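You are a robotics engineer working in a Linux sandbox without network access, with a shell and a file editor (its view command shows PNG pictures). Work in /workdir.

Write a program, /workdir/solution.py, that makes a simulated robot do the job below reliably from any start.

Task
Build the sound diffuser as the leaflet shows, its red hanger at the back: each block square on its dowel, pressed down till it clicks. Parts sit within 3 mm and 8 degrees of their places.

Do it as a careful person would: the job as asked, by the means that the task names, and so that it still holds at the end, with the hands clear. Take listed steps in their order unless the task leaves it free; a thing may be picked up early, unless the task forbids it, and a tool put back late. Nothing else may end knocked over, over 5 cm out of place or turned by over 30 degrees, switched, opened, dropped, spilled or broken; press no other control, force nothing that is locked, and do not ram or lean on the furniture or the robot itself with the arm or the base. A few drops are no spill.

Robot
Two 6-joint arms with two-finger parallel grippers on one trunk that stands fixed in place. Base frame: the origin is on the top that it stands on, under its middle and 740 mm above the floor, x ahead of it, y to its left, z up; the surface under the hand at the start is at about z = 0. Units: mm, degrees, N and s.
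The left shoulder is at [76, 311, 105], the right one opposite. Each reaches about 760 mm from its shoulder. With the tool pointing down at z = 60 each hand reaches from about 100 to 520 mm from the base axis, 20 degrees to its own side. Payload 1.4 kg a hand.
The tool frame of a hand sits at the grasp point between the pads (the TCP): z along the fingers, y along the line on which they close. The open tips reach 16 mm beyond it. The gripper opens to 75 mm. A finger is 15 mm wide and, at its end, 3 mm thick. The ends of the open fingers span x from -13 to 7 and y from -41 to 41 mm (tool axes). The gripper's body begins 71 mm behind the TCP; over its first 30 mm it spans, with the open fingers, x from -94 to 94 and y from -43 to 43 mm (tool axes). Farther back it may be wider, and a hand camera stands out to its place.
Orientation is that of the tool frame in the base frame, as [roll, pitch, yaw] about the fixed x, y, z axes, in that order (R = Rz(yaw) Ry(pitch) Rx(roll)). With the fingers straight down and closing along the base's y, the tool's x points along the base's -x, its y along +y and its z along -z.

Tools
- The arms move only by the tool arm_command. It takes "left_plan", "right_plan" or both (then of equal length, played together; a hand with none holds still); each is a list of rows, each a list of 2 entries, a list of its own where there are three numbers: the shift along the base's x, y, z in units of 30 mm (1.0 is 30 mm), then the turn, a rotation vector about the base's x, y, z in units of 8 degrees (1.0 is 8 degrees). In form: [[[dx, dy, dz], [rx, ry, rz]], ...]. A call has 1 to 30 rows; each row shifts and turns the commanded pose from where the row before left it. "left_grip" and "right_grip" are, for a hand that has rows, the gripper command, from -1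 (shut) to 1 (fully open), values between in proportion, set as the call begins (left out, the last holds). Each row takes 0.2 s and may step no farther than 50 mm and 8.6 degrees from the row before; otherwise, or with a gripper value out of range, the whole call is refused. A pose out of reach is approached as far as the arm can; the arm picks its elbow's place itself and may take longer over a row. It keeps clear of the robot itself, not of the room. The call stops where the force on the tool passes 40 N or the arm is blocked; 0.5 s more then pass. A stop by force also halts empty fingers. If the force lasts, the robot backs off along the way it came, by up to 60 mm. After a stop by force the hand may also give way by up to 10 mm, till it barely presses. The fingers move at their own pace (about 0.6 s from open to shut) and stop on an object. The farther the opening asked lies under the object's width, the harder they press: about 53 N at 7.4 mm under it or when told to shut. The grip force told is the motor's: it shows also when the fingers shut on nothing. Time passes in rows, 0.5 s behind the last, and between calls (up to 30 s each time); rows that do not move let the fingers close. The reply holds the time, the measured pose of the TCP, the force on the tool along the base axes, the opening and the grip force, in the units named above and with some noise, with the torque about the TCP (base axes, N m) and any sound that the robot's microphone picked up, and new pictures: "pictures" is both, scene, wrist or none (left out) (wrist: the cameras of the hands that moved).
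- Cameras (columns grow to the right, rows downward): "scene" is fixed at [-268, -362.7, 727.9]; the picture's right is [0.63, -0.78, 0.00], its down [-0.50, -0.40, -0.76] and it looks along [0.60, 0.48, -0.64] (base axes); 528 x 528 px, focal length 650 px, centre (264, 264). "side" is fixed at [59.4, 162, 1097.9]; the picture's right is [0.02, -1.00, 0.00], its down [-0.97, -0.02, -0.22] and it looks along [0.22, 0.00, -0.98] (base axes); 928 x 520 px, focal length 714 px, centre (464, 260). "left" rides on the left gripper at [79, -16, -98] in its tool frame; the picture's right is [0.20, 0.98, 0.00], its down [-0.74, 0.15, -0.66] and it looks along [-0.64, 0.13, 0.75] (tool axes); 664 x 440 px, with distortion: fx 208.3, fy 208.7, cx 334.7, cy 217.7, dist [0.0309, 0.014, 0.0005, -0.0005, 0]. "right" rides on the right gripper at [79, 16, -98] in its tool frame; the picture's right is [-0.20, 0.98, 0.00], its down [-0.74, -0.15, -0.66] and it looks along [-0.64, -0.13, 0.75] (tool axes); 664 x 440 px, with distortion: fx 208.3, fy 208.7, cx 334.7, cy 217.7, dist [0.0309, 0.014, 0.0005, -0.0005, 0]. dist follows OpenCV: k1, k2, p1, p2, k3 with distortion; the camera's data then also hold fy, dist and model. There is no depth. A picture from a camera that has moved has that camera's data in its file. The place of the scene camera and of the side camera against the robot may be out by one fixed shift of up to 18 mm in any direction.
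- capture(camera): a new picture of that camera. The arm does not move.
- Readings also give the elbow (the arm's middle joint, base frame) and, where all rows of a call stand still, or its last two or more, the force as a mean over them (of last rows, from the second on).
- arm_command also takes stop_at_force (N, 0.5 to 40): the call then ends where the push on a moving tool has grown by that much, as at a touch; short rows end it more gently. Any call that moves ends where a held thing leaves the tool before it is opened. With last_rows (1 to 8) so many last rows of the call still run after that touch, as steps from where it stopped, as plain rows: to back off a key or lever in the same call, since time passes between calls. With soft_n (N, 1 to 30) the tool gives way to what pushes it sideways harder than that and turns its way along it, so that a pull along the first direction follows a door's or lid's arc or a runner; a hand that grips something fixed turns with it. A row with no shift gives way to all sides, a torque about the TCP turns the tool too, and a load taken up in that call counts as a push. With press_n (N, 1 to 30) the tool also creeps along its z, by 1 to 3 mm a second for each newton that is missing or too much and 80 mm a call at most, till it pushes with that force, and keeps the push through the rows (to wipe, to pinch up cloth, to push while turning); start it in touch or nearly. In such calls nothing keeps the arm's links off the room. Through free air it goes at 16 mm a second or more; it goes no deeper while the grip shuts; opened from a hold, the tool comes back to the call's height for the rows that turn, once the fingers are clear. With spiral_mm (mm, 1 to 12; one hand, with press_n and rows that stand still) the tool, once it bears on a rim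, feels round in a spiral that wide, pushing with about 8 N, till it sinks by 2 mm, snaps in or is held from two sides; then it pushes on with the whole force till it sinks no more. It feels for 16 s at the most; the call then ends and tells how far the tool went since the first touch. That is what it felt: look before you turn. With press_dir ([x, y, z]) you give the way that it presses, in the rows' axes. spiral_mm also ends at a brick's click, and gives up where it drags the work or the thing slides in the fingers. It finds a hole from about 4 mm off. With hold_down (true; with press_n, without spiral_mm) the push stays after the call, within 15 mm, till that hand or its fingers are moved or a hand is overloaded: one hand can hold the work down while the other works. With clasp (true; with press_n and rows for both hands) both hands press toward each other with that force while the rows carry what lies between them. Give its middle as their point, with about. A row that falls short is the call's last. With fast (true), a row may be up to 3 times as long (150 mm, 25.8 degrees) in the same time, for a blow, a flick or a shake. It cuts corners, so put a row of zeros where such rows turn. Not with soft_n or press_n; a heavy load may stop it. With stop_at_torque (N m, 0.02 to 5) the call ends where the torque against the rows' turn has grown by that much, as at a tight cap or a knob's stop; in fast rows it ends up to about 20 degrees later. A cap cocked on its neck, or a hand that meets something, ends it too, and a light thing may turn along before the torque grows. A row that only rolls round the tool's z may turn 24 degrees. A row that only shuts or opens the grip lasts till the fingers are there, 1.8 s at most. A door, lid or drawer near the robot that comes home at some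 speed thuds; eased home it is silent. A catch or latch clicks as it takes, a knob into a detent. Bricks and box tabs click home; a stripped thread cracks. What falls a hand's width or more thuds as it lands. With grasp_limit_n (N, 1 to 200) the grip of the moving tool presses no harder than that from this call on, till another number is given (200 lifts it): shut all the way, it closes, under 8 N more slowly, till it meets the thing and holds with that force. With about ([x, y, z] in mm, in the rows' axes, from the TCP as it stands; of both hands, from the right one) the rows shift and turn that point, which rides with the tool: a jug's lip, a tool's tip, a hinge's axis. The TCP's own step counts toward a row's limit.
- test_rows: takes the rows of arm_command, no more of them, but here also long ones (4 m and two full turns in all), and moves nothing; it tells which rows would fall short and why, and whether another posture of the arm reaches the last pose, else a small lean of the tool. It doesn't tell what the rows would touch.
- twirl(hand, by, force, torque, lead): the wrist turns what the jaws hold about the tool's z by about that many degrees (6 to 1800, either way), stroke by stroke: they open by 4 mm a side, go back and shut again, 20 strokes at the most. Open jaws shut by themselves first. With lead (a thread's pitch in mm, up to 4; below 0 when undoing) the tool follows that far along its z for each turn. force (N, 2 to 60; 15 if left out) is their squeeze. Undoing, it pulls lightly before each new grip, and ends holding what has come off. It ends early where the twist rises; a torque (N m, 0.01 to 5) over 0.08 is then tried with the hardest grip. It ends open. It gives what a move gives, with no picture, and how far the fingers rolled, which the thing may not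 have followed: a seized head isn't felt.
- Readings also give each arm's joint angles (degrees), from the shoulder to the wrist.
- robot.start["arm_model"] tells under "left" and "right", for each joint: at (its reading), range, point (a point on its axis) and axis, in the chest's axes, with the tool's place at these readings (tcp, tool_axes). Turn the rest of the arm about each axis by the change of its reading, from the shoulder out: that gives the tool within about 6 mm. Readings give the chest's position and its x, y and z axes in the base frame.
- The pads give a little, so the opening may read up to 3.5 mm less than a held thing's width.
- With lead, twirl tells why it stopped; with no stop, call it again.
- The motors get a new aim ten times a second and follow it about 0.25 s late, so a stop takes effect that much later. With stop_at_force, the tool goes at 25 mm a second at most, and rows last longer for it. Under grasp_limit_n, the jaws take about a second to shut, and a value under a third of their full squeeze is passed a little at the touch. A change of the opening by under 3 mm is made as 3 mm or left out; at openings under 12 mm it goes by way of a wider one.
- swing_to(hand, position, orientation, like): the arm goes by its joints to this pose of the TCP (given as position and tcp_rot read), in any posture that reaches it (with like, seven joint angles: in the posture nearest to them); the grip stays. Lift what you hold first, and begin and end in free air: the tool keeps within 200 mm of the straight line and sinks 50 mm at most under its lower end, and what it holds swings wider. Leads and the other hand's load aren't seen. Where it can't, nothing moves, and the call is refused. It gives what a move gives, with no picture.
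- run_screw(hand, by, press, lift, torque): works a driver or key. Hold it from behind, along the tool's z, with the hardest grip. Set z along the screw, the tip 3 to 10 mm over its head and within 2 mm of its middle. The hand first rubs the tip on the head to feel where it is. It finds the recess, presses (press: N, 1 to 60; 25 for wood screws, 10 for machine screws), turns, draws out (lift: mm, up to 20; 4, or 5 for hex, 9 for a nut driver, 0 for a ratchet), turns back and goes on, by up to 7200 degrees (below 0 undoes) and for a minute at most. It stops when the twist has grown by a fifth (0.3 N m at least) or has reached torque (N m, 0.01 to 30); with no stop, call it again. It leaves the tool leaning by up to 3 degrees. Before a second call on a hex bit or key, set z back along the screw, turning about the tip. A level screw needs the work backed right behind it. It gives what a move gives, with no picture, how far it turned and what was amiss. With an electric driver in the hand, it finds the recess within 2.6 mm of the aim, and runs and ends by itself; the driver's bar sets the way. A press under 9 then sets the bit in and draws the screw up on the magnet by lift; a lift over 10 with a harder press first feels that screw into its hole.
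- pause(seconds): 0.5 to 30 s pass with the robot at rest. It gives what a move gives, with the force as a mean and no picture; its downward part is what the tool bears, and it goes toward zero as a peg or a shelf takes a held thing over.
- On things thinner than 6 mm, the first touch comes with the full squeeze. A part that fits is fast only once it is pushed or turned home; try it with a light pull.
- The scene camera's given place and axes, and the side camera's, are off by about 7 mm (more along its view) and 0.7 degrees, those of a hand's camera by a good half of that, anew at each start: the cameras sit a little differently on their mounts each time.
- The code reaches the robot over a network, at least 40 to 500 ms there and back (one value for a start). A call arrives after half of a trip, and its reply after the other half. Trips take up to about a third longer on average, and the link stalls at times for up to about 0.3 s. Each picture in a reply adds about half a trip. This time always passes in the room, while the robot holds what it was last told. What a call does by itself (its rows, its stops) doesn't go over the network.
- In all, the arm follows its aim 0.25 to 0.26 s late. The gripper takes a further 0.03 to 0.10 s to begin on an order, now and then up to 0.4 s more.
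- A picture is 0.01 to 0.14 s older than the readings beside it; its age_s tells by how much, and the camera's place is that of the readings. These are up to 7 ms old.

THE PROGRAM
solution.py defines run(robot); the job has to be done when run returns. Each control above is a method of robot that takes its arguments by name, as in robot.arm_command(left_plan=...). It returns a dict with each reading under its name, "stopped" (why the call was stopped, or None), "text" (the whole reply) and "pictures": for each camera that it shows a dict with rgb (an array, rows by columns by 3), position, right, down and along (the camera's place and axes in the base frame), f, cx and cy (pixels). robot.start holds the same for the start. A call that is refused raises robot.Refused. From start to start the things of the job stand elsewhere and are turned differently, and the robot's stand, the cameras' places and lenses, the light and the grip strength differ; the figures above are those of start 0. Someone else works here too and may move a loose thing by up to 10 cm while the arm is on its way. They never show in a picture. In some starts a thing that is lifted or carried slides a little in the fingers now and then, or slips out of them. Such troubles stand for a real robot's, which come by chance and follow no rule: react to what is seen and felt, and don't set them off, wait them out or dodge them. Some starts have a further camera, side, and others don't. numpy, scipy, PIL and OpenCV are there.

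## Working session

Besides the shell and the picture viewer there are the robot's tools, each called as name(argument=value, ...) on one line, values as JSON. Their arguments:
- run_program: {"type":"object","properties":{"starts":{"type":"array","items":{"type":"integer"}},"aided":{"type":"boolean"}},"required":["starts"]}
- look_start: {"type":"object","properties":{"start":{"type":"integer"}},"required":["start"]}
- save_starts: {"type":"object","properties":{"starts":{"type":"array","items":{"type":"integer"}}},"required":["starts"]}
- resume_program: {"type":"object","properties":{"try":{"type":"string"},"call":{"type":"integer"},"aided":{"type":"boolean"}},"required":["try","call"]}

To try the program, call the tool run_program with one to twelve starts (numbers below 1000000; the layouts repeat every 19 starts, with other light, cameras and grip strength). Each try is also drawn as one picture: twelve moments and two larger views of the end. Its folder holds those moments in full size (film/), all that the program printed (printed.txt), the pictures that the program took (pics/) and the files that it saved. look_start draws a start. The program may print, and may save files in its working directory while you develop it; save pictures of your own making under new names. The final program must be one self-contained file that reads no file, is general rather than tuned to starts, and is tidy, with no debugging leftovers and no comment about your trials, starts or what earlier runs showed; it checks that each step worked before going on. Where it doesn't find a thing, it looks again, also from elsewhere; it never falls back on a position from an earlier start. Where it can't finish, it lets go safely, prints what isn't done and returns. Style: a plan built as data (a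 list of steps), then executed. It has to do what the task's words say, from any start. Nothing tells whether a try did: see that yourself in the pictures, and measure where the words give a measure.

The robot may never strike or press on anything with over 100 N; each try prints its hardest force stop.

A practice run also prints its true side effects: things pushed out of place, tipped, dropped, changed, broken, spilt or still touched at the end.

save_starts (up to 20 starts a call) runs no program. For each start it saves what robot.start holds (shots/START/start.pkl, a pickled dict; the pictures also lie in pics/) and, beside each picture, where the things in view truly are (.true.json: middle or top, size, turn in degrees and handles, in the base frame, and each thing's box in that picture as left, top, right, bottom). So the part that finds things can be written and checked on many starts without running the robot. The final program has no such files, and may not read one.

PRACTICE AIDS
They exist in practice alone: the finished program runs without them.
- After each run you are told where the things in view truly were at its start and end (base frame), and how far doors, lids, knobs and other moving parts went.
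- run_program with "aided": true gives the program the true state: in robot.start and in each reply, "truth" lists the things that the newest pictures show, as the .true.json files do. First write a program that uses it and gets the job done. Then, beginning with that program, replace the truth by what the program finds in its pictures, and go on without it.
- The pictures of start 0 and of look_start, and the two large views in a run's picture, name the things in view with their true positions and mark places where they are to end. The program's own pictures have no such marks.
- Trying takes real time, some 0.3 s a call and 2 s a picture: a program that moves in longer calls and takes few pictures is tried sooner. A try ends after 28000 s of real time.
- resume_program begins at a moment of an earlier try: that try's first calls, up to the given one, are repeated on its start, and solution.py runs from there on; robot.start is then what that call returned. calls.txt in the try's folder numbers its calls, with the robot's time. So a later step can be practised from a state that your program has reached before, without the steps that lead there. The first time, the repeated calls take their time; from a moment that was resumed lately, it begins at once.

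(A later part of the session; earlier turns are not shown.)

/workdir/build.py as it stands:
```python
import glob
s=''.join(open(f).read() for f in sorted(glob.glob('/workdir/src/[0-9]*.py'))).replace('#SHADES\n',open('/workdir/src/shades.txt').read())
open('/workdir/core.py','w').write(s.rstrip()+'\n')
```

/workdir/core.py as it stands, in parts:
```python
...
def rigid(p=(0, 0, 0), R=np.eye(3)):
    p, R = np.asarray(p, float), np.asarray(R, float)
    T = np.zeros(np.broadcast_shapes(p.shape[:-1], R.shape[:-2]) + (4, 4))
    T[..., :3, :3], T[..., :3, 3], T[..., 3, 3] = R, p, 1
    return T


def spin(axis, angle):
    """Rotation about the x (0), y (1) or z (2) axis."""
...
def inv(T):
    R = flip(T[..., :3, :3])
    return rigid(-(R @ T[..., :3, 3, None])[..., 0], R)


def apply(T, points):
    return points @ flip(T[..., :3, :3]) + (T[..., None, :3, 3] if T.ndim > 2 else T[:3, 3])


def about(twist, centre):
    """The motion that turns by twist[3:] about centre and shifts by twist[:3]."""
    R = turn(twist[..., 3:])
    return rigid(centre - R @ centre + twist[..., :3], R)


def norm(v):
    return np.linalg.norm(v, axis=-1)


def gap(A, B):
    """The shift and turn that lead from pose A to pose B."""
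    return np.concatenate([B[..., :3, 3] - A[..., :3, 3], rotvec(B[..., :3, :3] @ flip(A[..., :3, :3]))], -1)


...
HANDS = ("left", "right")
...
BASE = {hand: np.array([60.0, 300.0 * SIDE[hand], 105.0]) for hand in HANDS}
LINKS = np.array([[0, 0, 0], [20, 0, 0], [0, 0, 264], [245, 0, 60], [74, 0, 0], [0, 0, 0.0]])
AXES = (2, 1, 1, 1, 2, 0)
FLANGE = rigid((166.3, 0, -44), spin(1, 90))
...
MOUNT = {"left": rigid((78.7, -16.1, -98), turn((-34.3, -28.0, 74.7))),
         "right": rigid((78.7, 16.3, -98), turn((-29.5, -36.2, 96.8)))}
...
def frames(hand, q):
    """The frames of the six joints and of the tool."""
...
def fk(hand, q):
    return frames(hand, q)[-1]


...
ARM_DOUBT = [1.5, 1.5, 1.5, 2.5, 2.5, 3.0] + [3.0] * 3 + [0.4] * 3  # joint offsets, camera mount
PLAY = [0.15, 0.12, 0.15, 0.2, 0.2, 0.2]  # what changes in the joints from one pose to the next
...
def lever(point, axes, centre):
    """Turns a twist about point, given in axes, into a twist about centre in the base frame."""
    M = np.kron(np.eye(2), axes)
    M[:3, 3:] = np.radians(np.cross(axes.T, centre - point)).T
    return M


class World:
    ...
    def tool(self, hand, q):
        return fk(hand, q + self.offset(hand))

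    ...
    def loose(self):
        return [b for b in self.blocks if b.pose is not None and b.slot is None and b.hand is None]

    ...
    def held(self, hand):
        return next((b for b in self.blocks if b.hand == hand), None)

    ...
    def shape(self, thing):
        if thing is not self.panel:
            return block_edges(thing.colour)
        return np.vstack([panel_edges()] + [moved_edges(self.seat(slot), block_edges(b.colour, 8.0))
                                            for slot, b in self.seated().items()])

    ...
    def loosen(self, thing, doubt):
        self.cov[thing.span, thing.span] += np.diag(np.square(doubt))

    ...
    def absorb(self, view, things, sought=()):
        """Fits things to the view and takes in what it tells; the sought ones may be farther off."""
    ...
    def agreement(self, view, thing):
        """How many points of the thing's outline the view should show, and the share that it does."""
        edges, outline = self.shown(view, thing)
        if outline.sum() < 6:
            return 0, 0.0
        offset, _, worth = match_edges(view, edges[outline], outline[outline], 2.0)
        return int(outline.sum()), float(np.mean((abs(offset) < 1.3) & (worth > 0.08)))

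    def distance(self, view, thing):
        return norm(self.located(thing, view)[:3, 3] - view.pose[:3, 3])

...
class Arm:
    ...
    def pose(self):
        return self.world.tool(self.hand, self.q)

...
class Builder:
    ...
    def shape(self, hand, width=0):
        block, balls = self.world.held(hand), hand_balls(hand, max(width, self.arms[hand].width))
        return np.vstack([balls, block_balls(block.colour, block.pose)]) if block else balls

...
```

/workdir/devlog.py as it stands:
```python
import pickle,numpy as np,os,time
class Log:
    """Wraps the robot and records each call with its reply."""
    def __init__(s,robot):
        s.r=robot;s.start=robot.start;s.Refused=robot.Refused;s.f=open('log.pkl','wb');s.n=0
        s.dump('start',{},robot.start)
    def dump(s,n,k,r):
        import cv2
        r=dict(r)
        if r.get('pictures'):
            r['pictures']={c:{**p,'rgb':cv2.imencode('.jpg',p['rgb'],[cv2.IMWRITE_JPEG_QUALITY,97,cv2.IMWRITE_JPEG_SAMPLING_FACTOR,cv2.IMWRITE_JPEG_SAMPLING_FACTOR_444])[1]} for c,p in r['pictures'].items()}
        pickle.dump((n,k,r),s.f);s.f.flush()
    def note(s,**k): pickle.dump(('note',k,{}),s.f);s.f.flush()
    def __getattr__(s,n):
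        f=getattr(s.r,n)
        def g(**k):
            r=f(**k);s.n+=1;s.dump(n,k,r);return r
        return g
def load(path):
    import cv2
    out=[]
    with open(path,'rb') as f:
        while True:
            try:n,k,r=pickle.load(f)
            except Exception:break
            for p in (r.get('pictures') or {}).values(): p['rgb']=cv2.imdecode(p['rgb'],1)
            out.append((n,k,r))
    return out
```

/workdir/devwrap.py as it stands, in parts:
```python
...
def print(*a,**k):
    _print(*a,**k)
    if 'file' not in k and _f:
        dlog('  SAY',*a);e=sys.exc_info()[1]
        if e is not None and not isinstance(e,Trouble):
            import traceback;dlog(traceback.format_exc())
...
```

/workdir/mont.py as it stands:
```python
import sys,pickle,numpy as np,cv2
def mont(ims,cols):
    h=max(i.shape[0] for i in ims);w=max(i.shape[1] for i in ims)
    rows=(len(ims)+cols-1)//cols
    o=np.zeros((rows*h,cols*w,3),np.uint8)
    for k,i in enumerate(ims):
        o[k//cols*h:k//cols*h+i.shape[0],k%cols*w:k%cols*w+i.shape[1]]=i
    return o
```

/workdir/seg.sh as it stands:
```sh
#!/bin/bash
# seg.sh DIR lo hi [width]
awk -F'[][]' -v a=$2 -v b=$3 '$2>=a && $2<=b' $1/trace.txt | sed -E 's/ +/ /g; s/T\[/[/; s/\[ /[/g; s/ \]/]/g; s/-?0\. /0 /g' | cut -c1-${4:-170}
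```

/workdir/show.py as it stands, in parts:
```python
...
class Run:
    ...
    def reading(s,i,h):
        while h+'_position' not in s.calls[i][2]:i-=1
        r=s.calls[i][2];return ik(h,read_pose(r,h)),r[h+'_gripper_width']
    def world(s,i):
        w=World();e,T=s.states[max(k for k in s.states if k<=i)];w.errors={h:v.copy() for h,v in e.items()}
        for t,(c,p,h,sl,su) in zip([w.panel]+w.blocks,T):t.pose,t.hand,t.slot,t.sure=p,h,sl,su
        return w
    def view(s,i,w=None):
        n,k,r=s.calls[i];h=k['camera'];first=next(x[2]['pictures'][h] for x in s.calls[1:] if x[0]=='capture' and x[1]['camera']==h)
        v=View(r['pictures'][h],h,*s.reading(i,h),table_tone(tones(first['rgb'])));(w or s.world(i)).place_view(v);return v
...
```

View /workdir/tmp/a.png

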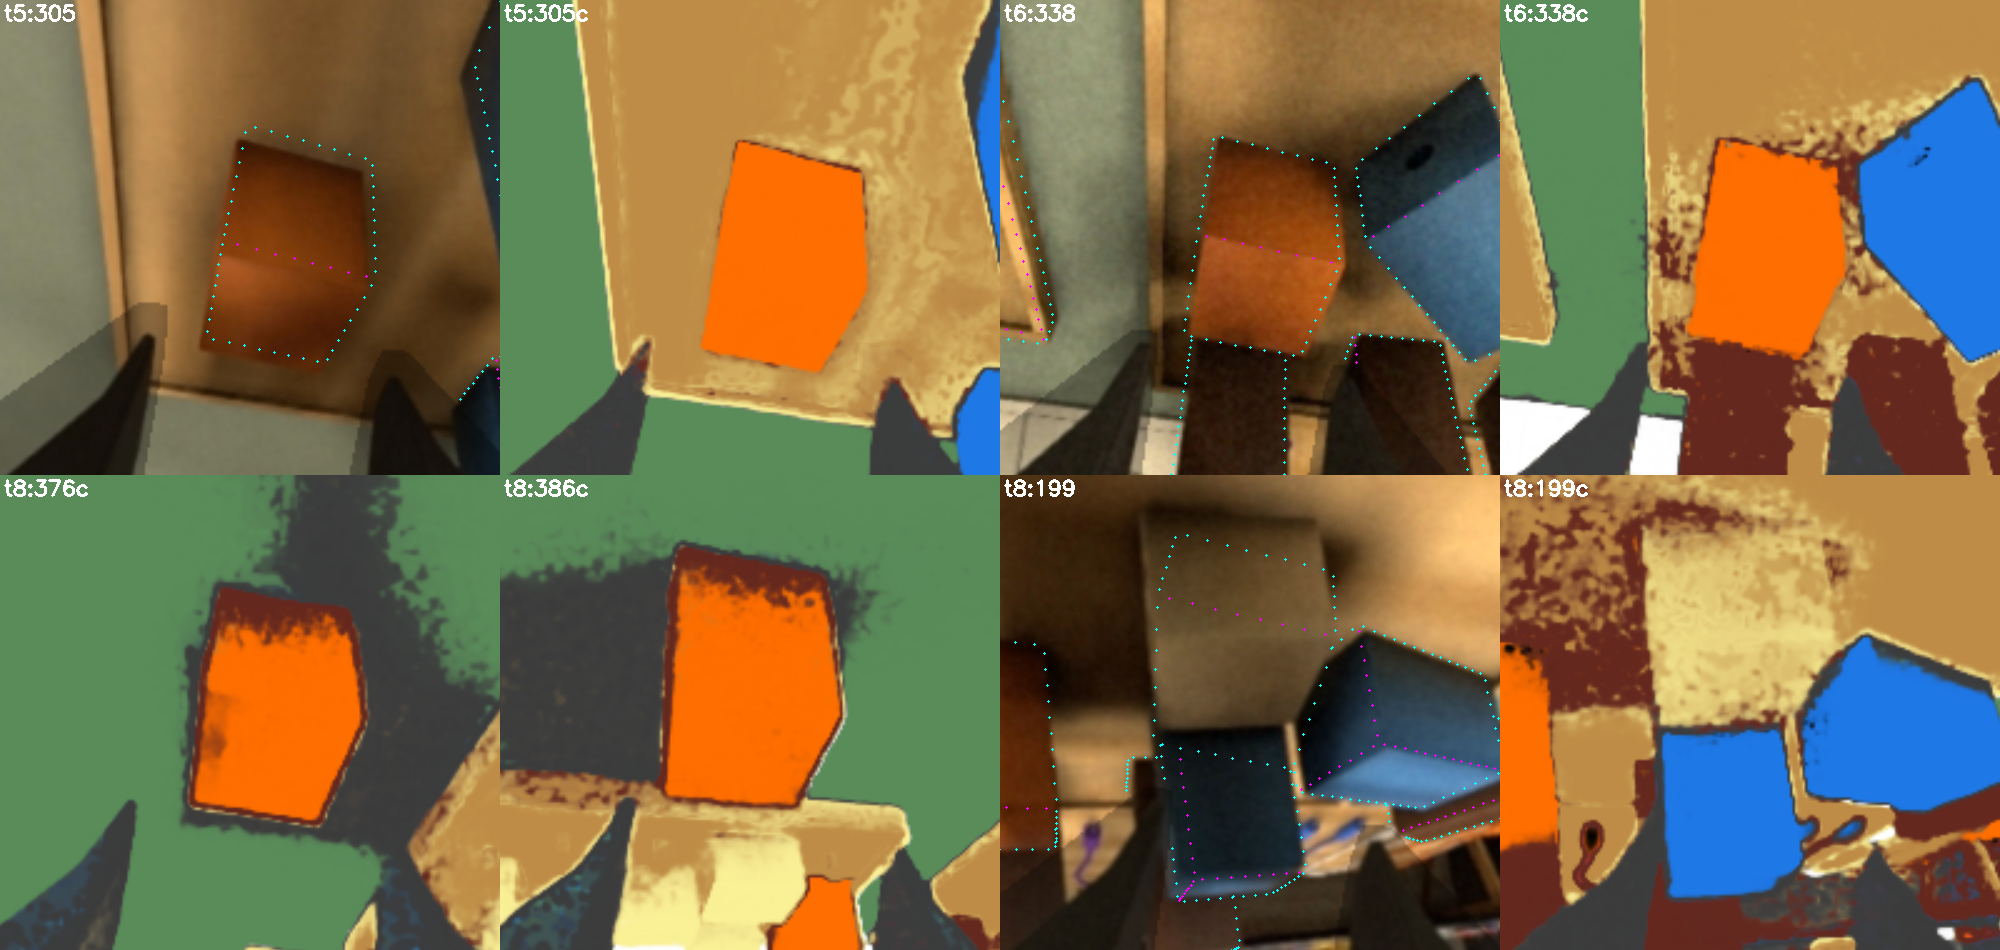

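```bash
cd /workdir && export OMP_NUM_THREADS=1 && ./seg.sh runs/016_start5 298 312 200; echo; ./seg.sh runs/016_start8 190 204 200; cat t48.py crops.py; for s in 0 5 6 8; do echo == $s; grep -E "    look" runs/016_start$s/trace.txt | grep -oE "^\[[0-9]+\]|(wood|cream|orange|blue|brown):[0-9]+/[0-9.]+" | awk '/^\[/{n=$0;next}{split($0,a,"[:/]"); if(a[2]>=10 && a[3]<0.66) printf "%s%s ", n,$0}'; echo; done
```

```text
[301] pick orange#3|[317.6 -90.8 31.]s6.0 left [317.7 -88.3 45.7]t20y-90
[305] look left wood:0/0.00[-0.1 0.1 0 0 0 0.] orange:52/0.23[-1.3 -1.7 0.3 -0.1 0.2 -1.3] 
[305] SAY set_blocks: the orange block doesn't rest as it seemed to
[305] recover
[307] regain
[307] search ([316.3 -92.5 0.]) <9> 3
[309] look left wood:186/0.88[-0.4 1.6 0 0 0 -0.] 
[311] look left wood:131/0.82[0 0.3 0 0 0 0.1] 

[190] regain
[190] search ([304.6 328.6 0.]) <9> 3
[192] look left wood:124/0.90[-0.5 0.8 0 0 0 -0.1] 
[194] look left wood:60/0.85[0 0 0 0 0 -0.] 
[197] look left wood:34/0.97[0 0.1 0 0 0 0.] 
[197] find ( )
[197] pick cream#13|[273.6 412.3 27.2]s4.4 left [266.7 407.3 40.8]t38y-1
[199] look left wood:27/0.22[-0.1 0.2 0 0 0 0.] cream:44/0.30[-0.1 0.1 0 0 0 0.] blue:49/0.24[-0.1 0.1 0 0 0 0.] orange:27/0.07[-0.1 0.1 0 0 0 0.] brown:8/0.25[-0.1 0.1 0 0 0 0.] GONE blue#4_[309.3 48
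[199] SAY set_blocks: the cream block doesn't rest as it seemed to
[199] recover
[201] regain
[201] search ([273.5 412.5 0.]) <9> 3
[203] look left wood:127/0.36[0 0.4 0 0 0 -0.] 
# per-look camera pose against the panel with wide play; panel pose from end truth -> joint residual regression
from show import *
import core,re
f=sys.argv[1];R=Run(f);out=[]
caps=[j for j,c in enumerate(R.calls) if c[0]=='capture' and j in R.states]
for j in caps:
    w=R.world(j)
    if w.panel.pose is None or not w.seated():continue
    v=R.view(j,w);c0,s0=w.agreement(v,w.panel)
    if c0<90 or w.distance(v,w.panel)>330:continue
    w.cov=np.eye(len(w.cov))*1e-6;core.PLAY[:]=[.6]*6
    w.errors[v.hand][:6]+=w.errors[v.hand][12:];w.absorb(v,[w.panel]);c1,s1=w.agreement(v,w.panel)
    T=R.truth(j,'panel');S=R.truth(j,'block')
    out.append(dict(j=j,hand=v.hand,q=v.q,rel=inv(w.panel.pose)@v.pose,s0=s0,s1=s1,play=w.errors[v.hand][12:].copy(),err=w.errors[v.hand].copy(),truth=T[0] if T else None,load=bool(w.held(v.hand)),panel=w.panel.pose))
pickle.dump(out,open('tmp/rel_'+f.split('/')[1]+'.pkl','wb'))
print(f,len(out),np.mean([o['s0'] for o in out]).round(3),np.mean([o['s1'] for o in out]).round(3),[(o['j'],round(o['s0'],2),round(o['s1'],2)) for o in out if o['s1']>o['s0']+.08])
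print(np.std([o['play'] for o in out],0).round(2).tolist())
# crops.py DIR:call[c|r]... -> zoomed middle of the pictures
from show import *
ims=[];C={}
for a in sys.argv[1:]:
    f,a=a.split(':');R=C.setdefault(f,None) or Run('runs/'+f);C[f]=R
    i=int(a.rstrip('cr'));w=R.world(i);v=R.view(i,w)
    im=cv2.resize(classes(v),None,fx=2.5,fy=2.5) if a[-1]=='c' else overlay(w,v,s=2.5,gain=1.6)
    im=im[125:600,580:1080].copy();cv2.putText(im,f[-2:]+':'+a,(4,20),0,.7,(255,255,255),2);ims.append(im)
cv2.imwrite('tmp/a.png',mont(ims,4))
== 0
[61]brown:30/0.37 [64]brown:17/0.12 [114]blue:37/0.51 [116]blue:29/0.48 [116]cream:20/0.45 [277]wood:67/0.52 [277]blue:17/0.29 [329]wood:26/0.65 [337]orange:23/0.57 [352]wood:75/0.56 [352]brown:26/0.58 [352]orange:21/0.57 [405]blue:29/0.14 [440]blue:25/0.12 [501]wood:197/0.62 [528]wood:102/0.59 [637]brown:19/0.47 
== 5
[62]wood:98/0.63 [118]cream:27/0.48 [120]cream:21/0.48 [154]orange:52/0.23 [181]wood:95/0.60 [205]wood:117/0.38 [207]wood:122/0.37 [225]wood:124/0.47 [246]wood:119/0.63 [296]wood:43/0.49 [305]orange:52/0.23 [361]wood:56/0.29 [413]wood:74/0.64 [591]wood:20/0.55 [709]wood:10/0.50 
== 6
[67]blue:60/0.07 [82]blue:24/0.00 [85]wood:10/0.00 [93]cream:23/0.52 [152]cream:22/0.50 [155]cream:22/0.45 [238]wood:158/0.63 [258]orange:26/0.38 [307]blue:12/0.00 [338]wood:110/0.53 [338]orange:52/0.56 [425]wood:76/0.57 [473]wood:193/0.64 [565]wood:161/0.60 [640]wood:122/0.62 [733]wood:166/0.58 
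== 8
[52]orange:21/0.43 [52]brown:21/0.29 [60]blue:60/0.53 [62]blue:60/0.52 [104]wood:129/0.57 [153]blue:43/0.40 [183]wood:87/0.29 [183]orange:41/0.20 [199]wood:27/0.22 [199]cream:44/0.30 [199]blue:49/0.24 [199]orange:27/0.07 [203]wood:127/0.36 [210]wood:48/0.60 [210]blue:45/0.53 [210]orange:32/0.44 [234]blue:51/0.45 [242]wood:118/0.58 [244]wood:121/0.58 [265]wood:71/0.56 [273]orange:26/0.65 [276]orange:26/0.65 [286]wood:161/0.65 [310]blue:60/0.55 [317]blue:56/0.52 [319]blue:50/0.48 [333]orange:52/0.52 [339]wood:17/0.59 [353]orange:32/0.19 [368]wood:169/0.57 [376]orange:52/0.62 [386]orange:52/0.37 [398]orange:52/0.50 [407]orange:28/0.57 [577]wood:52/0.58 [619]wood:208/0.61 [635]brown:17/0.18 [642]wood:249/0.63 [679]wood:155/0.63 [786]brown:43/0.65 [917]wood:73/0.56 
```

```bash
cd /workdir && export OMP_NUM_THREADS=1 && cat > t50.py <<'E'
# refit odd looks with a free camera pose / wide play, print what changed
from show import *
import core
f=sys.argv[1];R=Run(f)
for j in map(int,sys.argv[2:]):
    w=R.world(j);v=R.view(j,w);load=w.held(v.hand)
    things=[w.panel]*(w.panel.pose is not None)+[b for b in w.loose() if w.distance(v,b)<350]
    def ag():return ' '.join(f"{t.colour[:2]}:{c}/{s:.2f}" for t in things+[load]*bool(load) for c,s in [w.agreement(v,t)] if c>10)
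    print(j,v.hand,'q',v.q.round(1),'age',R.calls[j][2]['pictures'][v.hand].get('age_s'),'moved',(v.q-R.reading(j-1,v.hand)[0]).round(2),'play',w.errors[v.hand][12:].round(2));print('   before',ag())
    w.cov=np.eye(len(w.cov))*1e-6
    for t in things[1:]:w.loosen(t,[.7,.7,.3,.1,.1,1])
    core.PLAY[:]=[1.2]*6;P=v.pose.copy()
    w.errors[v.hand][:6]+=w.errors[v.hand][12:];w.absorb(v,things);print('   after ',ag(),'play',w.errors[v.hand][12:].round(2).tolist(),'cam',gap(P,v.pose).round(1))
E
python3 t50.py runs/016_start8 181 183 186 192 194 197 199 203 205 210 353 368 386; python3 t50.py runs/016_start5 154 205 207 225 305 361
```

```text
154 left q [ 33.3  -1.1  22.3  53.4 -10.1  30.2] age 0.041 moved [0. 0. 0. 0. 0. 0.] play [-0.1 -0.   0.   0.  -0.3 -0.1]
   before wo:85/0.73 bl:53/0.98 or:25/1.00 br:18/1.00 cr:44/0.98 bl:35/0.94 br:53/0.98 or:52/0.29
   after  wo:85/0.76 bl:54/0.98 or:26/1.00 br:18/1.00 cr:44/0.98 bl:35/0.97 br:54/0.98 or:52/0.33 play [-0.13, -0.22, 0.21, -0.16, 0.15, -0.22] cam [-0.1 -0.9 -0.1  0.2 -0.1  0.1]
205 right q [ 55.   31.8 -22.2  66.2  12.3 -29.6] age 0.034 moved [0. 0. 0. 0. 0. 0.] play [-0. -0.  0.  0. -0. -0.]
   before wo:117/0.40 bl:26/0.81 or:26/0.77
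   after  wo:127/0.69 bl:26/0.81 or:26/0.77 play [0.18, 0.42, -0.07, -0.17, -0.87, 0.4] cam [-0.3  1.1 -1.7 -0.6 -0.5 -0.4]
207 right q [ 55.   30.8 -17.2  61.9  12.7 -29.7] age 0.022 moved [0. 0. 0. 0. 0. 0.] play [-0.  0.  0.  0. -0. -0.]
   before wo:122/0.39 bl:25/0.80 or:26/0.81
   after  wo:120/0.73 bl:26/0.15 or:26/0.81 play [0.02, 0.05, 0.37, -0.36, -0.47, 0.06] cam [ 0.2 -0.3 -1.6 -0.3 -0.3 -0.2]
225 right q [ 55.   29.7 -16.   61.   12.8 -29.2] age 0.02 moved [0. 0. 0. 0. 0. 0.] play [ 0.  0.  0.  0. -0. -0.]
   before wo:124/0.42 bl:26/0.96 or:26/0.77
   after  wo:120/0.74 bl:26/0.12 or:26/0.77 play [0.2, 0.1, 0.26, -0.24, -0.74, 0.21] cam [-0.7  0.2 -1.1 -0.5 -0.5 -0.2]
305 left q [-57.   37.5 -29.2  62.9 -13.1  30.3] age 0.018 moved [0. 0. 0. 0. 0. 0.] play [ 0.   0.1  0.1  0.1  0.  -0. ]
   before bl:19/0.37 br:56/0.21 or:52/0.23 br:20/0.80 bl:44/0.25
   after  bl:16/0.94 br:56/0.98 or:52/1.00 br:22/0.09 bl:48/0.83 play [-0.26, 0.55, -0.22, 0.27, 1.33, -0.16] cam [-0.2 -0.3 -1.4  1.2 -0.7  0.2]
361 left q [ 73.    8.6  18.   41.3 -43.6  84.2] age 0.029 moved [0. 0. 0. 0. 0. 0.] play [ 0.1 -0.  -0.1 -0.1 -0.  -0. ]
   before wo:56/0.39 bl:42/0.71 br:34/0.88 bl:58/0.69 or:52/0.92
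   after  wo:53/0.64 bl:40/0.88 br:31/1.00 bl:59/0.85 or:52/0.88 play [0.0, 0.24, -0.03, -0.21, -0.08, -0.56] cam [ 0.3 -0.4 -1.4 -0.4 -0.1  0.4]Traceback (most recent call last):
  File "/workdir/t50.py", line 6, in <module>
    w=R.world(j);v=R.view(j,w);load=w.held(v.hand)
                   ~~~~~~^^^^^
  File "/workdir/show.py", line 13, in view
    n,k,r=s.calls[i];h=k['camera'];first=next(x[2]['pictures'][h] for x in s.calls[1:] if x[0]=='capture' and x[1]['camera']==h)
                       ~^^^^^^^^^^
KeyError: 'camera'
```

```bash
cd /workdir && export OMP_NUM_THREADS=1 && cat truth.py mkworld.py t46.py dv.py | head -120; python3 - <<'E'
from show import *
R=Run('runs/016_start5')
for t in R.calls[305][2]['truth']:print({k:v for k,v in t.items() if k!='box'})
E
```

```text
import json,glob
def truth(s):
    d={}
    for f in glob.glob(f'shots/{s}/pics/*.true.json'):
        for t in json.load(open(f))['things']:
            d[(t['name'],tuple(t['centre']))]=t
    return list(d.values())
from dv import *
# fits each survey dataset and stores (world state) for quick reuse
def fitted(f):
    L=load(f);V=views_of(L);w=World()
    name='tmp/w_'+f.split('/')[1]+'.pkl'
    import os
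    if os.path.exists(name):
        w.restore(pickle.load(open(name,'rb')))
    else:
        Vs={h:[v for v in V if v.hand==h] for h in HANDS}
        for h in HANDS:w.learn_mount(Vs[h])
        w.find_panel(Vs['left']);[w.calibrate(Vs[h]) for h in HANDS]
        detect_blocks(w,V)
        for v in sorted(V,key=lambda v:norm(v.pose[:2,3]-w.panel.pose[:2,3])):w.absorb(v,[w.panel]+w.loose())
        pickle.dump(w.state(),open(name,'wb'))
    return L,V,w
FILES=sorted(glob.glob('runs/00[78]_*/log.pkl'))
# initial detection from logged surveys vs truth
from replay import *
for f in sys.argv[1:]:
    R=Run(f);caps=[j for j,c in enumerate(R.calls) if c[0]=='capture'][:16]
    B=Builder.__new__(Builder);w=B.world=World();B.room=Room(w);V={h:[] for h in HANDS};t=time.time()
    for j in caps:v=R.view(j,w);V[v.hand].append(v)
    for h in HANDS:
        w.learn_mount(V[h])
        if w.panel.pose is not None or w.find_panel(V[h]):
            w.calibrate(V[h])
            for v in V[h]:w.place_view(v);B.room.learn(v)
    V=V['left']+V['right']
    for v in V:w.place_view(v)
    B.find(V);out=[]
    T=[t_ for j in caps for t_ in R.truth(j,'block')]
    for b in w.loose():
        k=min((x for x in T if b.colour in x['name']),key=lambda x:norm(b.pose[:3,3]-x['centre']));tilt=np.degrees(np.arccos(abs(b.pose[2,2])))
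        if norm(b.pose[:3,3]-k['centre'])>22 or abs(tilt-k['tilt'])>6:out.append((b.colour,b.pose[:3,3].round(),round(tilt),k['centre'],k['tilt']))
    print(f,len(w.loose()),round(time.time()-t),out,flush=True)
import subprocess;subprocess.run(['python3','/workdir/build.py'])
from core import *
from devlog import load
from mont import mont
import glob,time,sys,pickle
np.set_printoptions(precision=1,suppress=True,linewidth=200)
def read_pose(r,h): return rigid(r[h+'_position'],Rotation.from_euler('xyz',r[h+'_tcp_rot'],degrees=True).as_matrix())
def views_of(L,n=16):
    V=[];white={}
    for _,k,r in L[1:]:
        for h,p in r.get('pictures',{}).items():
            if h in HANDS and len(V)<n:
                v=View(p,h,ik(h,read_pose(r,h)),r[h+'_gripper_width'],white.get(h));white[h]=v.white;v.rgb=p['rgb'];V.append(v)
    return V
def overlay(w,v,things=None,s=1,gain=1.4):
    im=cv2.resize(np.clip(v.image[:,:,::-1]*gain*(.7+.3*(v.clear[...,None]>0)),0,255).astype('u1'),None,fx=s,fy=s)
    for t in things or [w.panel]+w.loose()+[b for b in w.blocks if b.hand==v.hand]:
        if t.pose is None:continue
        e,o=w.shown(v,t)
        for u,k in zip(v.project(e[:,:3]),o):cv2.circle(im,tuple(np.round((u+.5)*s-.5).astype(int)),int(s>1),(255,255,0) if k else (255,0,255),-1)
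    return im
PAL=dict(table=(90,140,90),paper=(255,255,255),cream=(150,240,250),wood=(70,140,190),brown=(30,40,100),orange=(0,110,255),blue=(230,120,30),red=(200,0,255),dark=(60,60,60))
def classes(v): return sum(v.shows[m][...,None]/255*np.array(PAL.get(m,(0,0,0))) for m in MATERIALS).astype('u1')
{'name': 'diffuser panel', 'centre': [351.0, 178.0, 14.0], 'size': [266.0, 168.0, 28.0], 'yaw': -92.0, 'tilt': 0, 'foot_top_z': [0.0, 28.0]}
{'name': 'brown diffuser block', 'centre': [439.0, 539.0, 51.0], 'size': [40.0, 40.0, 90.0], 'yaw': -88.0, 'tilt': 0, 'foot_top_z': [6.0, 96.0]}
{'name': 'brown diffuser block', 'centre': [439.0, -31.0, 51.0], 'size': [40.0, 40.0, 90.0], 'yaw': -85.0, 'tilt': 0, 'foot_top_z': [6.0, 96.0]}
{'name': 'brown diffuser block', 'centre': [439.0, 465.0, 51.0], 'size': [40.0, 40.0, 90.0], 'yaw': -86.0, 'tilt': 0, 'foot_top_z': [6.0, 96.0]}
{'name': 'brown diffuser block', 'centre': [439.0, -105.0, 51.0], 'size': [40.0, 40.0, 90.0], 'yaw': -94.0, 'tilt': 0, 'foot_top_z': [6.0, 96.0]}
{'name': 'brown diffuser block', 'centre': [439.0, 391.0, 51.0], 'size': [40.0, 40.0, 90.0], 'yaw': -93.0, 'tilt': 0, 'foot_top_z': [6.0, 96.0]}
{'name': 'blue diffuser block', 'centre': [439.0, -179.0, 41.0], 'size': [40.0, 40.0, 70.0], 'yaw': -85.0, 'tilt': 0, 'foot_top_z': [6.0, 76.0]}
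{'name': 'blue diffuser block', 'centre': [373.0, 625.0, 20.0], 'size': [40.0, 40.0, 70.0], 'yaw': 3.0, 'tilt': 90, 'foot_top_z': [0.0, 40.0]}
{'name': 'blue diffuser block', 'centre': [365.0, -31.0, 41.0], 'size': [40.0, 40.0, 70.0], 'yaw': -86.0, 'tilt': 0, 'foot_top_z': [6.0, 76.0]}
{'name': 'blue diffuser block', 'centre': [366.0, 477.0, 26.0], 'size': [40.0, 40.0, 70.0], 'yaw': 58.0, 'tilt': 90, 'foot_top_z': [6.0, 46.0]}
{'name': 'orange diffuser block', 'centre': [311.0, -100.0, 31.0], 'size': [40.0, 40.0, 50.0], 'yaw': -93.0, 'tilt': 0, 'foot_top_z': [6.0, 56.0]}
{'name': 'orange diffuser block', 'centre': [365.0, 391.0, 31.0], 'size': [40.0, 40.0, 50.0], 'yaw': -93.0, 'tilt': 0, 'foot_top_z': [6.0, 56.0]}
{'name': 'orange diffuser block', 'centre': [291.0, 75.0, 39.0], 'size': [40.0, 40.0, 50.0], 'yaw': -92.0, 'tilt': 0, 'foot_top_z': [14.0, 64.0]}
{'name': 'orange diffuser block', 'centre': [294.0, 621.0, 20.0], 'size': [40.0, 40.0, 50.0], 'yaw': 174.0, 'tilt': 90, 'foot_top_z': [0.0, 40.0]}
{'name': 'cream diffuser block', 'centre': [382.0, 239.0, 29.0], 'size': [40.0, 40.0, 30.0], 'yaw': -92.0, 'tilt': 0, 'foot_top_z': [14.0, 44.0]}
{'name': 'cream diffuser block', 'centre': [298.0, 243.0, 29.0], 'size': [40.0, 40.0, 30.0], 'yaw': -2.0, 'tilt': 0, 'foot_top_z': [14.0, 44.0]}
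```

```bash
cd /workdir && export OMP_NUM_THREADS=1 && cat > t51.py <<'E'
# true camera pose per look from truth-placed things
from show import *
import core
f=sys.argv[1];R=Run(f);out=[]
caps=[j for j,c in enumerate(R.calls) if c[0]=='capture']
first=min(R.states)
for j in caps:
    w=R.world(max(j,first))
    if w.panel.pose is None:continue
    v=R.view(j,w);T=R.calls[j][2].get('truth',[])
    # snap things to truth, noting the mean displacement
    pairs=[]
    for t in [w.panel]+w.loose():
        c=[x for x in T if (('panel' in x['name']) if t is w.panel else t.colour in x['name'])]
        if not c:continue
        here=apply(t.pose,np.array([0,14.,14])) if t is w.panel else t.pose[:3,3]
        k=min(c,key=lambda x:norm(here-x['centre']))
        if norm(here-k['centre'])>22 or k['tilt'] not in(0,90):continue
        if t is w.panel:
            P=rigid(R=spin(2,k['yaw']));P=rigid(np.array(k['centre'])*(1,1,0)-P[:3,:3]@(0,14.,0),P[:3,:3])
        else:
            if (abs(t.pose[2,2])>.7)!=(k['tilt']==0):continue
            Q=rigid(k['centre'],spin(2,k['yaw']+np.arange(0,360,90))@spin(1,k['tilt']))
            P=Q[np.argmax(abs(Q[:,:3,2]@t.pose[:3,2]))]
        pairs.append((t,t.pose,P))
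    things=[t for t,_,_ in pairs if w.distance(v,t)<330]
    if len(things)<3:continue
    near=[p for p in pairs if p[0] in things]
    A=np.array([a[:3,3] for _,a,_ in near]);B=np.array([b[:3,3] for _,_,b in near]);d=np.median(B-A,0)
    for t,_,P in pairs:t.pose=rigid(-d)@P
    w.cov=np.eye(len(w.cov))*1e-6
    for t in things:w.loosen(t,[.35,.35,.2,.03,.03,.35])
    s=w.arm[v.hand];w.cov[s+6:s+12,s+6:s+12]=np.diag(np.square([3,3,3,1.,1,1]));core.PLAY[:]=[1e-3]*6
    w.errors[v.hand][:6]+=w.errors[v.hand][12:]
    w.absorb(v,things)
    ag=np.array([w.agreement(v,t) for t in things]);n=ag[:,0].sum()
    if n<100 or ag[:,0]@ag[:,1]/n<.75:continue
    S=lever(v.pose[:3,3],w.tool(v.hand,v.q)[:3,:3],v.pose[:3,3]);C=S@w.cov[s+6:s+12,s+6:s+12]@S.T
    prev=R.reading(j-2,v.hand)[0]
    out.append(dict(j=j,hand=v.hand,q=v.q,cam=rigid(d)@v.pose,C=C,load=bool(w.held(v.hand)),prev=prev,n=n))
pickle.dump(out,open('tmp/cam_'+f.split('/')[1]+'.pkl','wb'));print(f,len(caps),len(out))
E
(python3 t51.py runs/016_start0; python3 t51.py runs/016_start5) & (sleep 3; python3 t51.py runs/016_start6; python3 t51.py runs/016_start8); wait
```

```text
runs/016_start0 118 68
runs/016_start6 102 62
runs/016_start5 99 48
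runs/016_start8 121 48
```

```bash
cd /workdir && export OMP_NUM_THREADS=1 && cat > t52.py <<'E'
from dv import *
from scipy.optimize import least_squares
np.set_printoptions(precision=2,suppress=True,linewidth=200)
def grav(hand,q):
    ch=frames(hand,q);ax=np.array([T[:3,a] for T,a in zip(ch,AXES)]);pt=np.array([T[:3,3] for T in ch[:6]])
    ms=[(1.0,1,(0,0,130)),(.9,2,(130,0,50)),(.45,3,(60,0,0)),(.35,4,(40,0,0)),(.7,5,(110,0,-10))]
    t=np.zeros(6)
    for m,i,c in ms:
        p=apply(ch[i],np.array(c,float))
        for k in range(i+1):t[k]+=ax[k]@np.cross(p-pt[k],(0,0,-9.81*m))/1000
    return t
D=[]
for s in (0,5,6,8):
    A=pickle.load(open(f'tmp/cam_016_start{s}.pkl','rb'))
    for h in HANDS:
        a=[o for o in A if o['hand']==h]
        for o in a:o['g']=grav(h,o['q']);o['W']=np.linalg.inv(np.linalg.cholesky(o['C']+np.diag([.3,.3,.3,.08,.08,.08])**2))
        if len(a)>12:D.append((s,h,a))
def fit(a,h,feat,prior):
    q=np.array([o['q'] for o in a]);cam=np.array([o['cam'] for o in a]);W=np.array([o['W'] for o in a]);F=np.array([feat(o) for o in a]).reshape(len(a),6,-1)
    def err(x):
        M=about(x[6:12],MOUNT[h][:3,3])@MOUNT[h]
        return gap(fk(h,q+x[:6]+F@x[12:])@M,cam)
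    def res(x):return np.r_[(W@err(x)[...,None]).ravel(),x[:12]/ARM_DOUBT,x[12:]/prior]
    r=least_squares(res,np.zeros(12+F.shape[2]),loss='soft_l1',f_scale=2)
    return r.cost,r.x,np.sqrt((err(r.x)**2).mean(0))
M={'const':(lambda o:np.zeros((6,0)),1),
 'grav':(lambda o:np.diag(o['g'])[:,1:],2),
 'gsign':(lambda o:np.diag(np.tanh(o['g']/.05))[:,3:],1),
 'scale':(lambda o:np.diag(o['q']/50),2),
 'dir':(lambda o:np.diag(np.sign(o['q']-o['prev'])),1),
 'g+sign':(lambda o:np.c_[np.diag(o['g'])[:,1:],np.diag(np.tanh(o['g']/.05))[:,3:]],2),
 }
if __name__=='__main__':
  for s,h,a in D:
    print(s,h,len(a))
    for n,(f,p) in M.items():
        c,x,e=fit(a,h,f,p);print(f'   {n:7s}{c:6.0f}',e,x[12:] if n!='const' else x[:6])
E
python3 t52.py
```

```text
0 left 42
   const     400 [1.63 1.32 1.33 0.44 0.55 0.23] [-0.44  0.24  0.16 -0.18  1.09  1.12]
   grav      365 [1.46 1.31 1.22 0.43 0.44 0.23] [ 0.07 -0.16  0.4  -0.15  0.04]
   gsign     399 [1.65 1.3  1.34 0.45 0.55 0.23] [-0.   -0.05 -0.07]
   scale     366 [1.37 1.34 1.2  0.42 0.47 0.23] [-0.01  0.32 -0.1  -0.09  0.16 -0.13]
   dir       335 [1.54 1.29 1.3  0.4  0.53 0.18] [-0.15  0.03 -0.05 -0.01 -0.09 -0.08]
   g+sign    363 [1.46 1.3  1.22 0.44 0.44 0.23] [ 0.07 -0.18  0.51 -0.01  0.01 -0.09 -0.06 -0.01]
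0 right 26
   const     250 [1.31 1.88 1.71 0.38 0.35 0.24] [-0.53  1.28 -1.04  1.78 -1.63  2.82]
   grav      211 [1.25 1.69 1.42 0.34 0.35 0.25] [-0.05  0.21  0.16  0.85  0.21]
   gsign     243 [1.35 1.88 1.76 0.37 0.33 0.23] [0.16 0.09 0.16]
   scale     188 [1.27 1.4  1.67 0.35 0.36 0.33] [-0.41 -0.75 -0.38 -0.4  -0.26  0.02]
   dir       219 [1.19 1.82 1.55 0.37 0.34 0.2 ] [-0.11 -0.04  0.1   0.1  -0.02 -0.01]
   g+sign    209 [1.29 1.66 1.4  0.35 0.36 0.24] [-0.05  0.19  0.3   0.53  0.01 -0.11  0.08  0.27]
5 left 34
   const     941 [1.88 4.35 1.75 0.67 0.33 0.34] [ 0.    1.72 -2.    2.62  0.89  2.29]
   grav      907 [1.84 4.3  1.45 0.7  0.28 0.35] [ 0.    0.41  0.29 -0.89  0.93]
   gsign     879 [1.87 4.28 1.63 0.73 0.27 0.35] [ 0.16 -0.56  1.38]
   scale     574 [1.68 2.28 1.65 0.56 0.33 0.81] [-0.93 -0.23 -0.37 -0.59  0.74 -0.63]
   dir       875 [1.78 4.26 1.86 0.66 0.37 0.3 ] [-0.19 -0.04 -0.02  0.04 -0.25  0.01]
   g+sign    859 [2.04 4.11 1.49 0.7  0.29 0.35] [-0.01  0.4  -0.04  2.11  0.06  0.12 -0.73  1.79]
5 right 14
   const     214 [5.14 4.05 2.19 0.62 0.81 0.41] [ 0.93  0.41  0.26 -1.89 -1.17 -0.84]
   grav      142 [1.51 2.66 2.02 0.22 0.59 0.35] [ 0.21 -0.09 -0.13  1.74  0.65]
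   gsign     208 [4.73 4.08 2.16 0.58 0.78 0.4 ] [-0.54  0.05  1.36]
   scale     121 [1.82 2.28 2.04 0.22 0.62 0.44] [ 0.37  1.92  0.77  0.51 -1.06  0.  ]
   dir       201 [4.54 3.77 2.32 0.54 0.75 0.42] [-0.07  0.05 -0.03  0.03 -0.14 -0.06]
   g+sign    139 [1.41 2.63 2.01 0.24 0.59 0.35] [ 0.21 -0.06 -0.09  1.98  0.06 -0.07 -0.11  1.25]
6 left 43
   const     492 [2.46 1.92 1.44 0.4  0.49 0.24] [-0.29 -0.35  0.76 -1.1   0.03 -0.54]
   grav      375 [1.75 2.13 1.16 0.4  0.35 0.23] [ 0.16 -0.17  0.31  0.39  0.66]
   gsign     487 [2.4  1.92 1.46 0.39 0.48 0.23] [0.1  0.05 0.27]
   scale     321 [1.46 1.8  1.15 0.4  0.34 0.27] [ 0.28  1.07  0.09 -0.31 -0.63  0.01]
   dir       469 [2.41 1.97 1.4  0.39 0.46 0.2 ] [-0.06  0.01 -0.07 -0.02 -0.05 -0.04]
   g+sign    372 [1.74 2.12 1.17 0.4  0.35 0.23] [ 0.16 -0.16  0.26 -0.18  0.02  0.04  0.1   0.52]
6 right 19
   const     337 [4.14 3.06 1.47 0.53 0.93 0.21] [ 0.46 -0.04  0.8  -1.7  -0.04  1.74]
   grav      197 [1.49 2.89 1.48 0.43 0.48 0.19] [ 0.23 -0.16  0.53  0.51  0.74]
   gsign     330 [4.05 3.08 1.67 0.6  0.8  0.19] [0.04 0.22 0.57]
   scale     183 [1.41 2.13 1.47 0.39 0.48 0.31] [ 0.54  1.32 -0.08 -0.19  0.07  0.1 ]
   dir       319 [3.93 2.95 1.52 0.51 0.77 0.19] [-0.04  0.01 -0.11 -0.02 -0.12  0.01]
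   g+sign    189 [1.62 2.81 1.46 0.46 0.48 0.17] [ 0.23 -0.13  0.56 -0.48  0.04 -0.04  0.26  0.77]
8 left 34
   const     448 [2.89 2.6  1.8  0.46 0.59 0.25] [ 0.85 -0.02  1.27 -1.96 -2.43  0.7 ]
   grav      402 [2.34 2.7  1.58 0.49 0.44 0.25] [ 0.14 -0.01  0.1  -0.4   0.08]
   gsign     447 [2.9  2.6  1.79 0.46 0.58 0.25] [ 0.03 -0.02 -0.02]
   scale     301 [1.62 2.06 1.6  0.49 0.35 0.36] [ 0.49  0.91 -0.13 -0.08  0.73 -0.06]
   dir       423 [2.77 2.67 1.75 0.47 0.58 0.2 ] [-0.1   0.08 -0.03  0.02 -0.05 -0.02]
   g+sign    400 [2.35 2.67 1.59 0.49 0.43 0.26] [ 0.14 -0.01  0.14 -0.82  0.01 -0.01  0.09 -0.02]
8 right 14
   const     171 [2.52 2.65 2.25 0.28 0.63 0.31] [ 1.39 -0.15  0.52 -1.31 -1.95  0.1 ]
   grav      132 [1.38 2.81 1.5  0.31 0.44 0.25] [0.18 0.19 0.06 1.28 0.93]
   gsign     163 [2.47 2.59 2.27 0.3  0.62 0.28] [-0.16  0.11  0.73]
   scale     105 [1.31 2.46 1.42 0.38 0.46 0.31] [ 0.45  1.53  0.57  0.26 -1.18 -0.1 ]
   dir       165 [2.44 2.68 2.34 0.31 0.6  0.27] [-0.12 -0.03 -0.03  0.   -0.12  0.01]
   g+sign    129 [1.33 2.82 1.48 0.3  0.45 0.24] [ 0.18  0.19  0.26  1.29  0.03 -0.16 -0.01  0.65]
```

```bash
cd /workdir && export OMP_NUM_THREADS=1 && cat > t53.py <<'E'
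from t52 import *
def fk2(hand,q,geo):
    T=rigid(BASE[hand])
    for i,axis in enumerate(AXES):
        T=T@about(geo[i],np.zeros(3))@rigid(LINKS[i],spin(axis,q[...,i]))
    return T@FLANGE
def fit2(a,h,feat,prior,geo):
    q=np.array([o['q'] for o in a]);cam=np.array([o['cam'] for o in a]);W=np.array([o['W'] for o in a]);F=np.array([feat(o) for o in a]).reshape(len(a),6,-1);n=F.shape[2]
    idx=np.nonzero(geo.ravel())[0]
    def err(x):
        M=about(x[6:12],MOUNT[h][:3,3])@MOUNT[h];g=np.zeros(36);g[idx]=x[12+n:]
        return gap(fk2(h,q+x[:6]+F@x[12:12+n],g.reshape(6,6))@M,cam)
    def res(x):return np.r_[(W@err(x)[...,None]).ravel(),x[:12]/ARM_DOUBT,x[12:12+n]/prior,x[12+n:]/geo.ravel()[idx]]
    r=least_squares(res,np.zeros(12+n+len(idx)),loss='soft_l1',f_scale=2)
    return r.cost,r.x[12:],np.sqrt((err(r.x)**2).mean(0))
N=np.zeros((6,6));BS=N.copy();BS[0]=(3,3,3,.5,.5,0);LL=N.copy();LL[1:,:3]=2;ALL=np.tile([2,2,2,.5,.5,.5],(6,1))
dr=lambda o:-np.sign(o['q']-o['prev'])[:,None]
sn=lambda k:(lambda o:np.c_[np.diag(np.sin(np.radians(k*o['q']))),np.diag(np.cos(np.radians(k*o['q']))),dr(o)])
none=lambda o:dr(o)
MM={'dir':(none,1,N),'base':(none,1,BS),'links':(none,1,LL),'all':(none,1,ALL),'sin1':(sn(1),1,N),'sin2':(sn(2),1,N),'sin3':(sn(3),1,N),
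 'g+sin1':(lambda o:np.c_[np.diag(o['g'])[:,1:],sn(1)(o)],1,N),'g+base':(lambda o:np.c_[np.diag(o['g'])[:,1:],dr(o)],1,BS),'g+all':(lambda o:np.c_[np.diag(o['g'])[:,1:],dr(o)],1,ALL),'sin1+base':(sn(1),1,BS)}
print(' '*10,[(s,h[0]) for s,h,a in D])
for n,(f,p,g) in MM.items():
    r=[fit2(a,h,f,p,g) for s,h,a in D];print(f'{n:10s}',[int(x[0]) for x in r],np.mean([x[2] for x in r],0),flush=True)
    if n in('base','g+base'):
        for x in r:print('        ',x[1])
E
python3 t53.py
```

```text
           [(0, 'l'), (0, 'r'), (5, 'l'), (5, 'r'), (6, 'l'), (6, 'r'), (8, 'l'), (8, 'r')]
dir        [372, 244, 913, 211, 481, 335, 447, 167] [2.7  2.72 1.76 0.46 0.58 0.26]
base       [163, 89, 154, 63, 157, 67, 107, 47] [0.86 1.14 0.92 0.24 0.25 0.21]
         [ 0.07 -0.87 -2.36 -0.9  -0.1  -0.99]
         [ 0.07  8.15 -0.52 -2.8   0.23 -0.69]
         [ 0.05  9.25 -2.61 -3.59  0.31 -1.39]
         [  0.06 -12.03   0.73   2.16  -0.03  -0.79]
         [ 0.07 -4.66 -0.04 -0.06  0.14 -0.94]
         [  0.02 -10.38  -1.22  -0.71  -0.1   -1.  ]
         [ 0.03 -4.58  2.38 -1.38  0.22 -1.26]
         [ 0.06 -8.42  1.04 -1.03  0.11 -1.13]
links      [365, 184, 796, 115, 383, 181, 391, 115] [1.45 2.41 1.25 0.4  0.38 0.21]
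all        [145, 81, 130, 54, 140, 55, 92, 38] [0.83 0.95 0.84 0.21 0.25 0.19]
sin1       [331, 157, 525, 104, 291, 149, 287, 95] [1.48 1.88 1.45 0.38 0.41 0.39]
sin2       [326, 151, 524, 92, 294, 139, 293, 92] [1.54 1.84 1.43 0.37 0.4  0.39]
sin3       [322, 149, 602, 85, 318, 144, 318, 93] [1.58 1.96 1.44 0.36 0.4  0.36]
g+sin1     [325, 144, 508, 100, 284, 138, 284, 92] [1.44 1.84 1.38 0.37 0.4  0.38]
g+base     [142, 84, 128, 55, 129, 54, 100, 44] [0.87 0.96 0.92 0.18 0.25 0.21]
         [ 0.05  0.1   0.12  0.28 -0.12  0.06 -0.79 -2.26 -0.3  -0.12 -0.97]
         [ 0.02  0.08  0.1   0.66  0.09  0.06  8.2  -0.56 -1.62  0.23 -0.61]
         [ 0.06  0.07  0.44  0.78  0.3   0.04  9.55 -2.73 -1.55  0.23 -1.31]
         [  0.06   0.21  -0.06   0.65   0.02   0.07 -10.92   0.78   1.93   0.15  -0.73]
         [ 0.05  0.04  0.28  0.69  0.11  0.06 -4.38 -0.19  1.32  0.09 -0.91]
         [ 0.07 -0.03  0.32  0.26  0.15  0.03 -9.4  -0.7  -0.5   0.05 -0.91]
         [ 0.04  0.02  0.18  0.31  0.13  0.03 -4.52  2.42 -0.49  0.15 -1.3 ]
         [ 0.04  0.28 -0.15  0.52  0.09  0.06 -8.11  1.11 -0.89  0.11 -1.01]
g+all      [136, 75, 116, 53, 122, 49, 89, 36] [0.83 0.9  0.85 0.18 0.24 0.19]
sin1+base  [132, 76, 109, 51, 134, 47, 90, 37] [0.9  0.93 0.89 0.19 0.24 0.2 ]
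```

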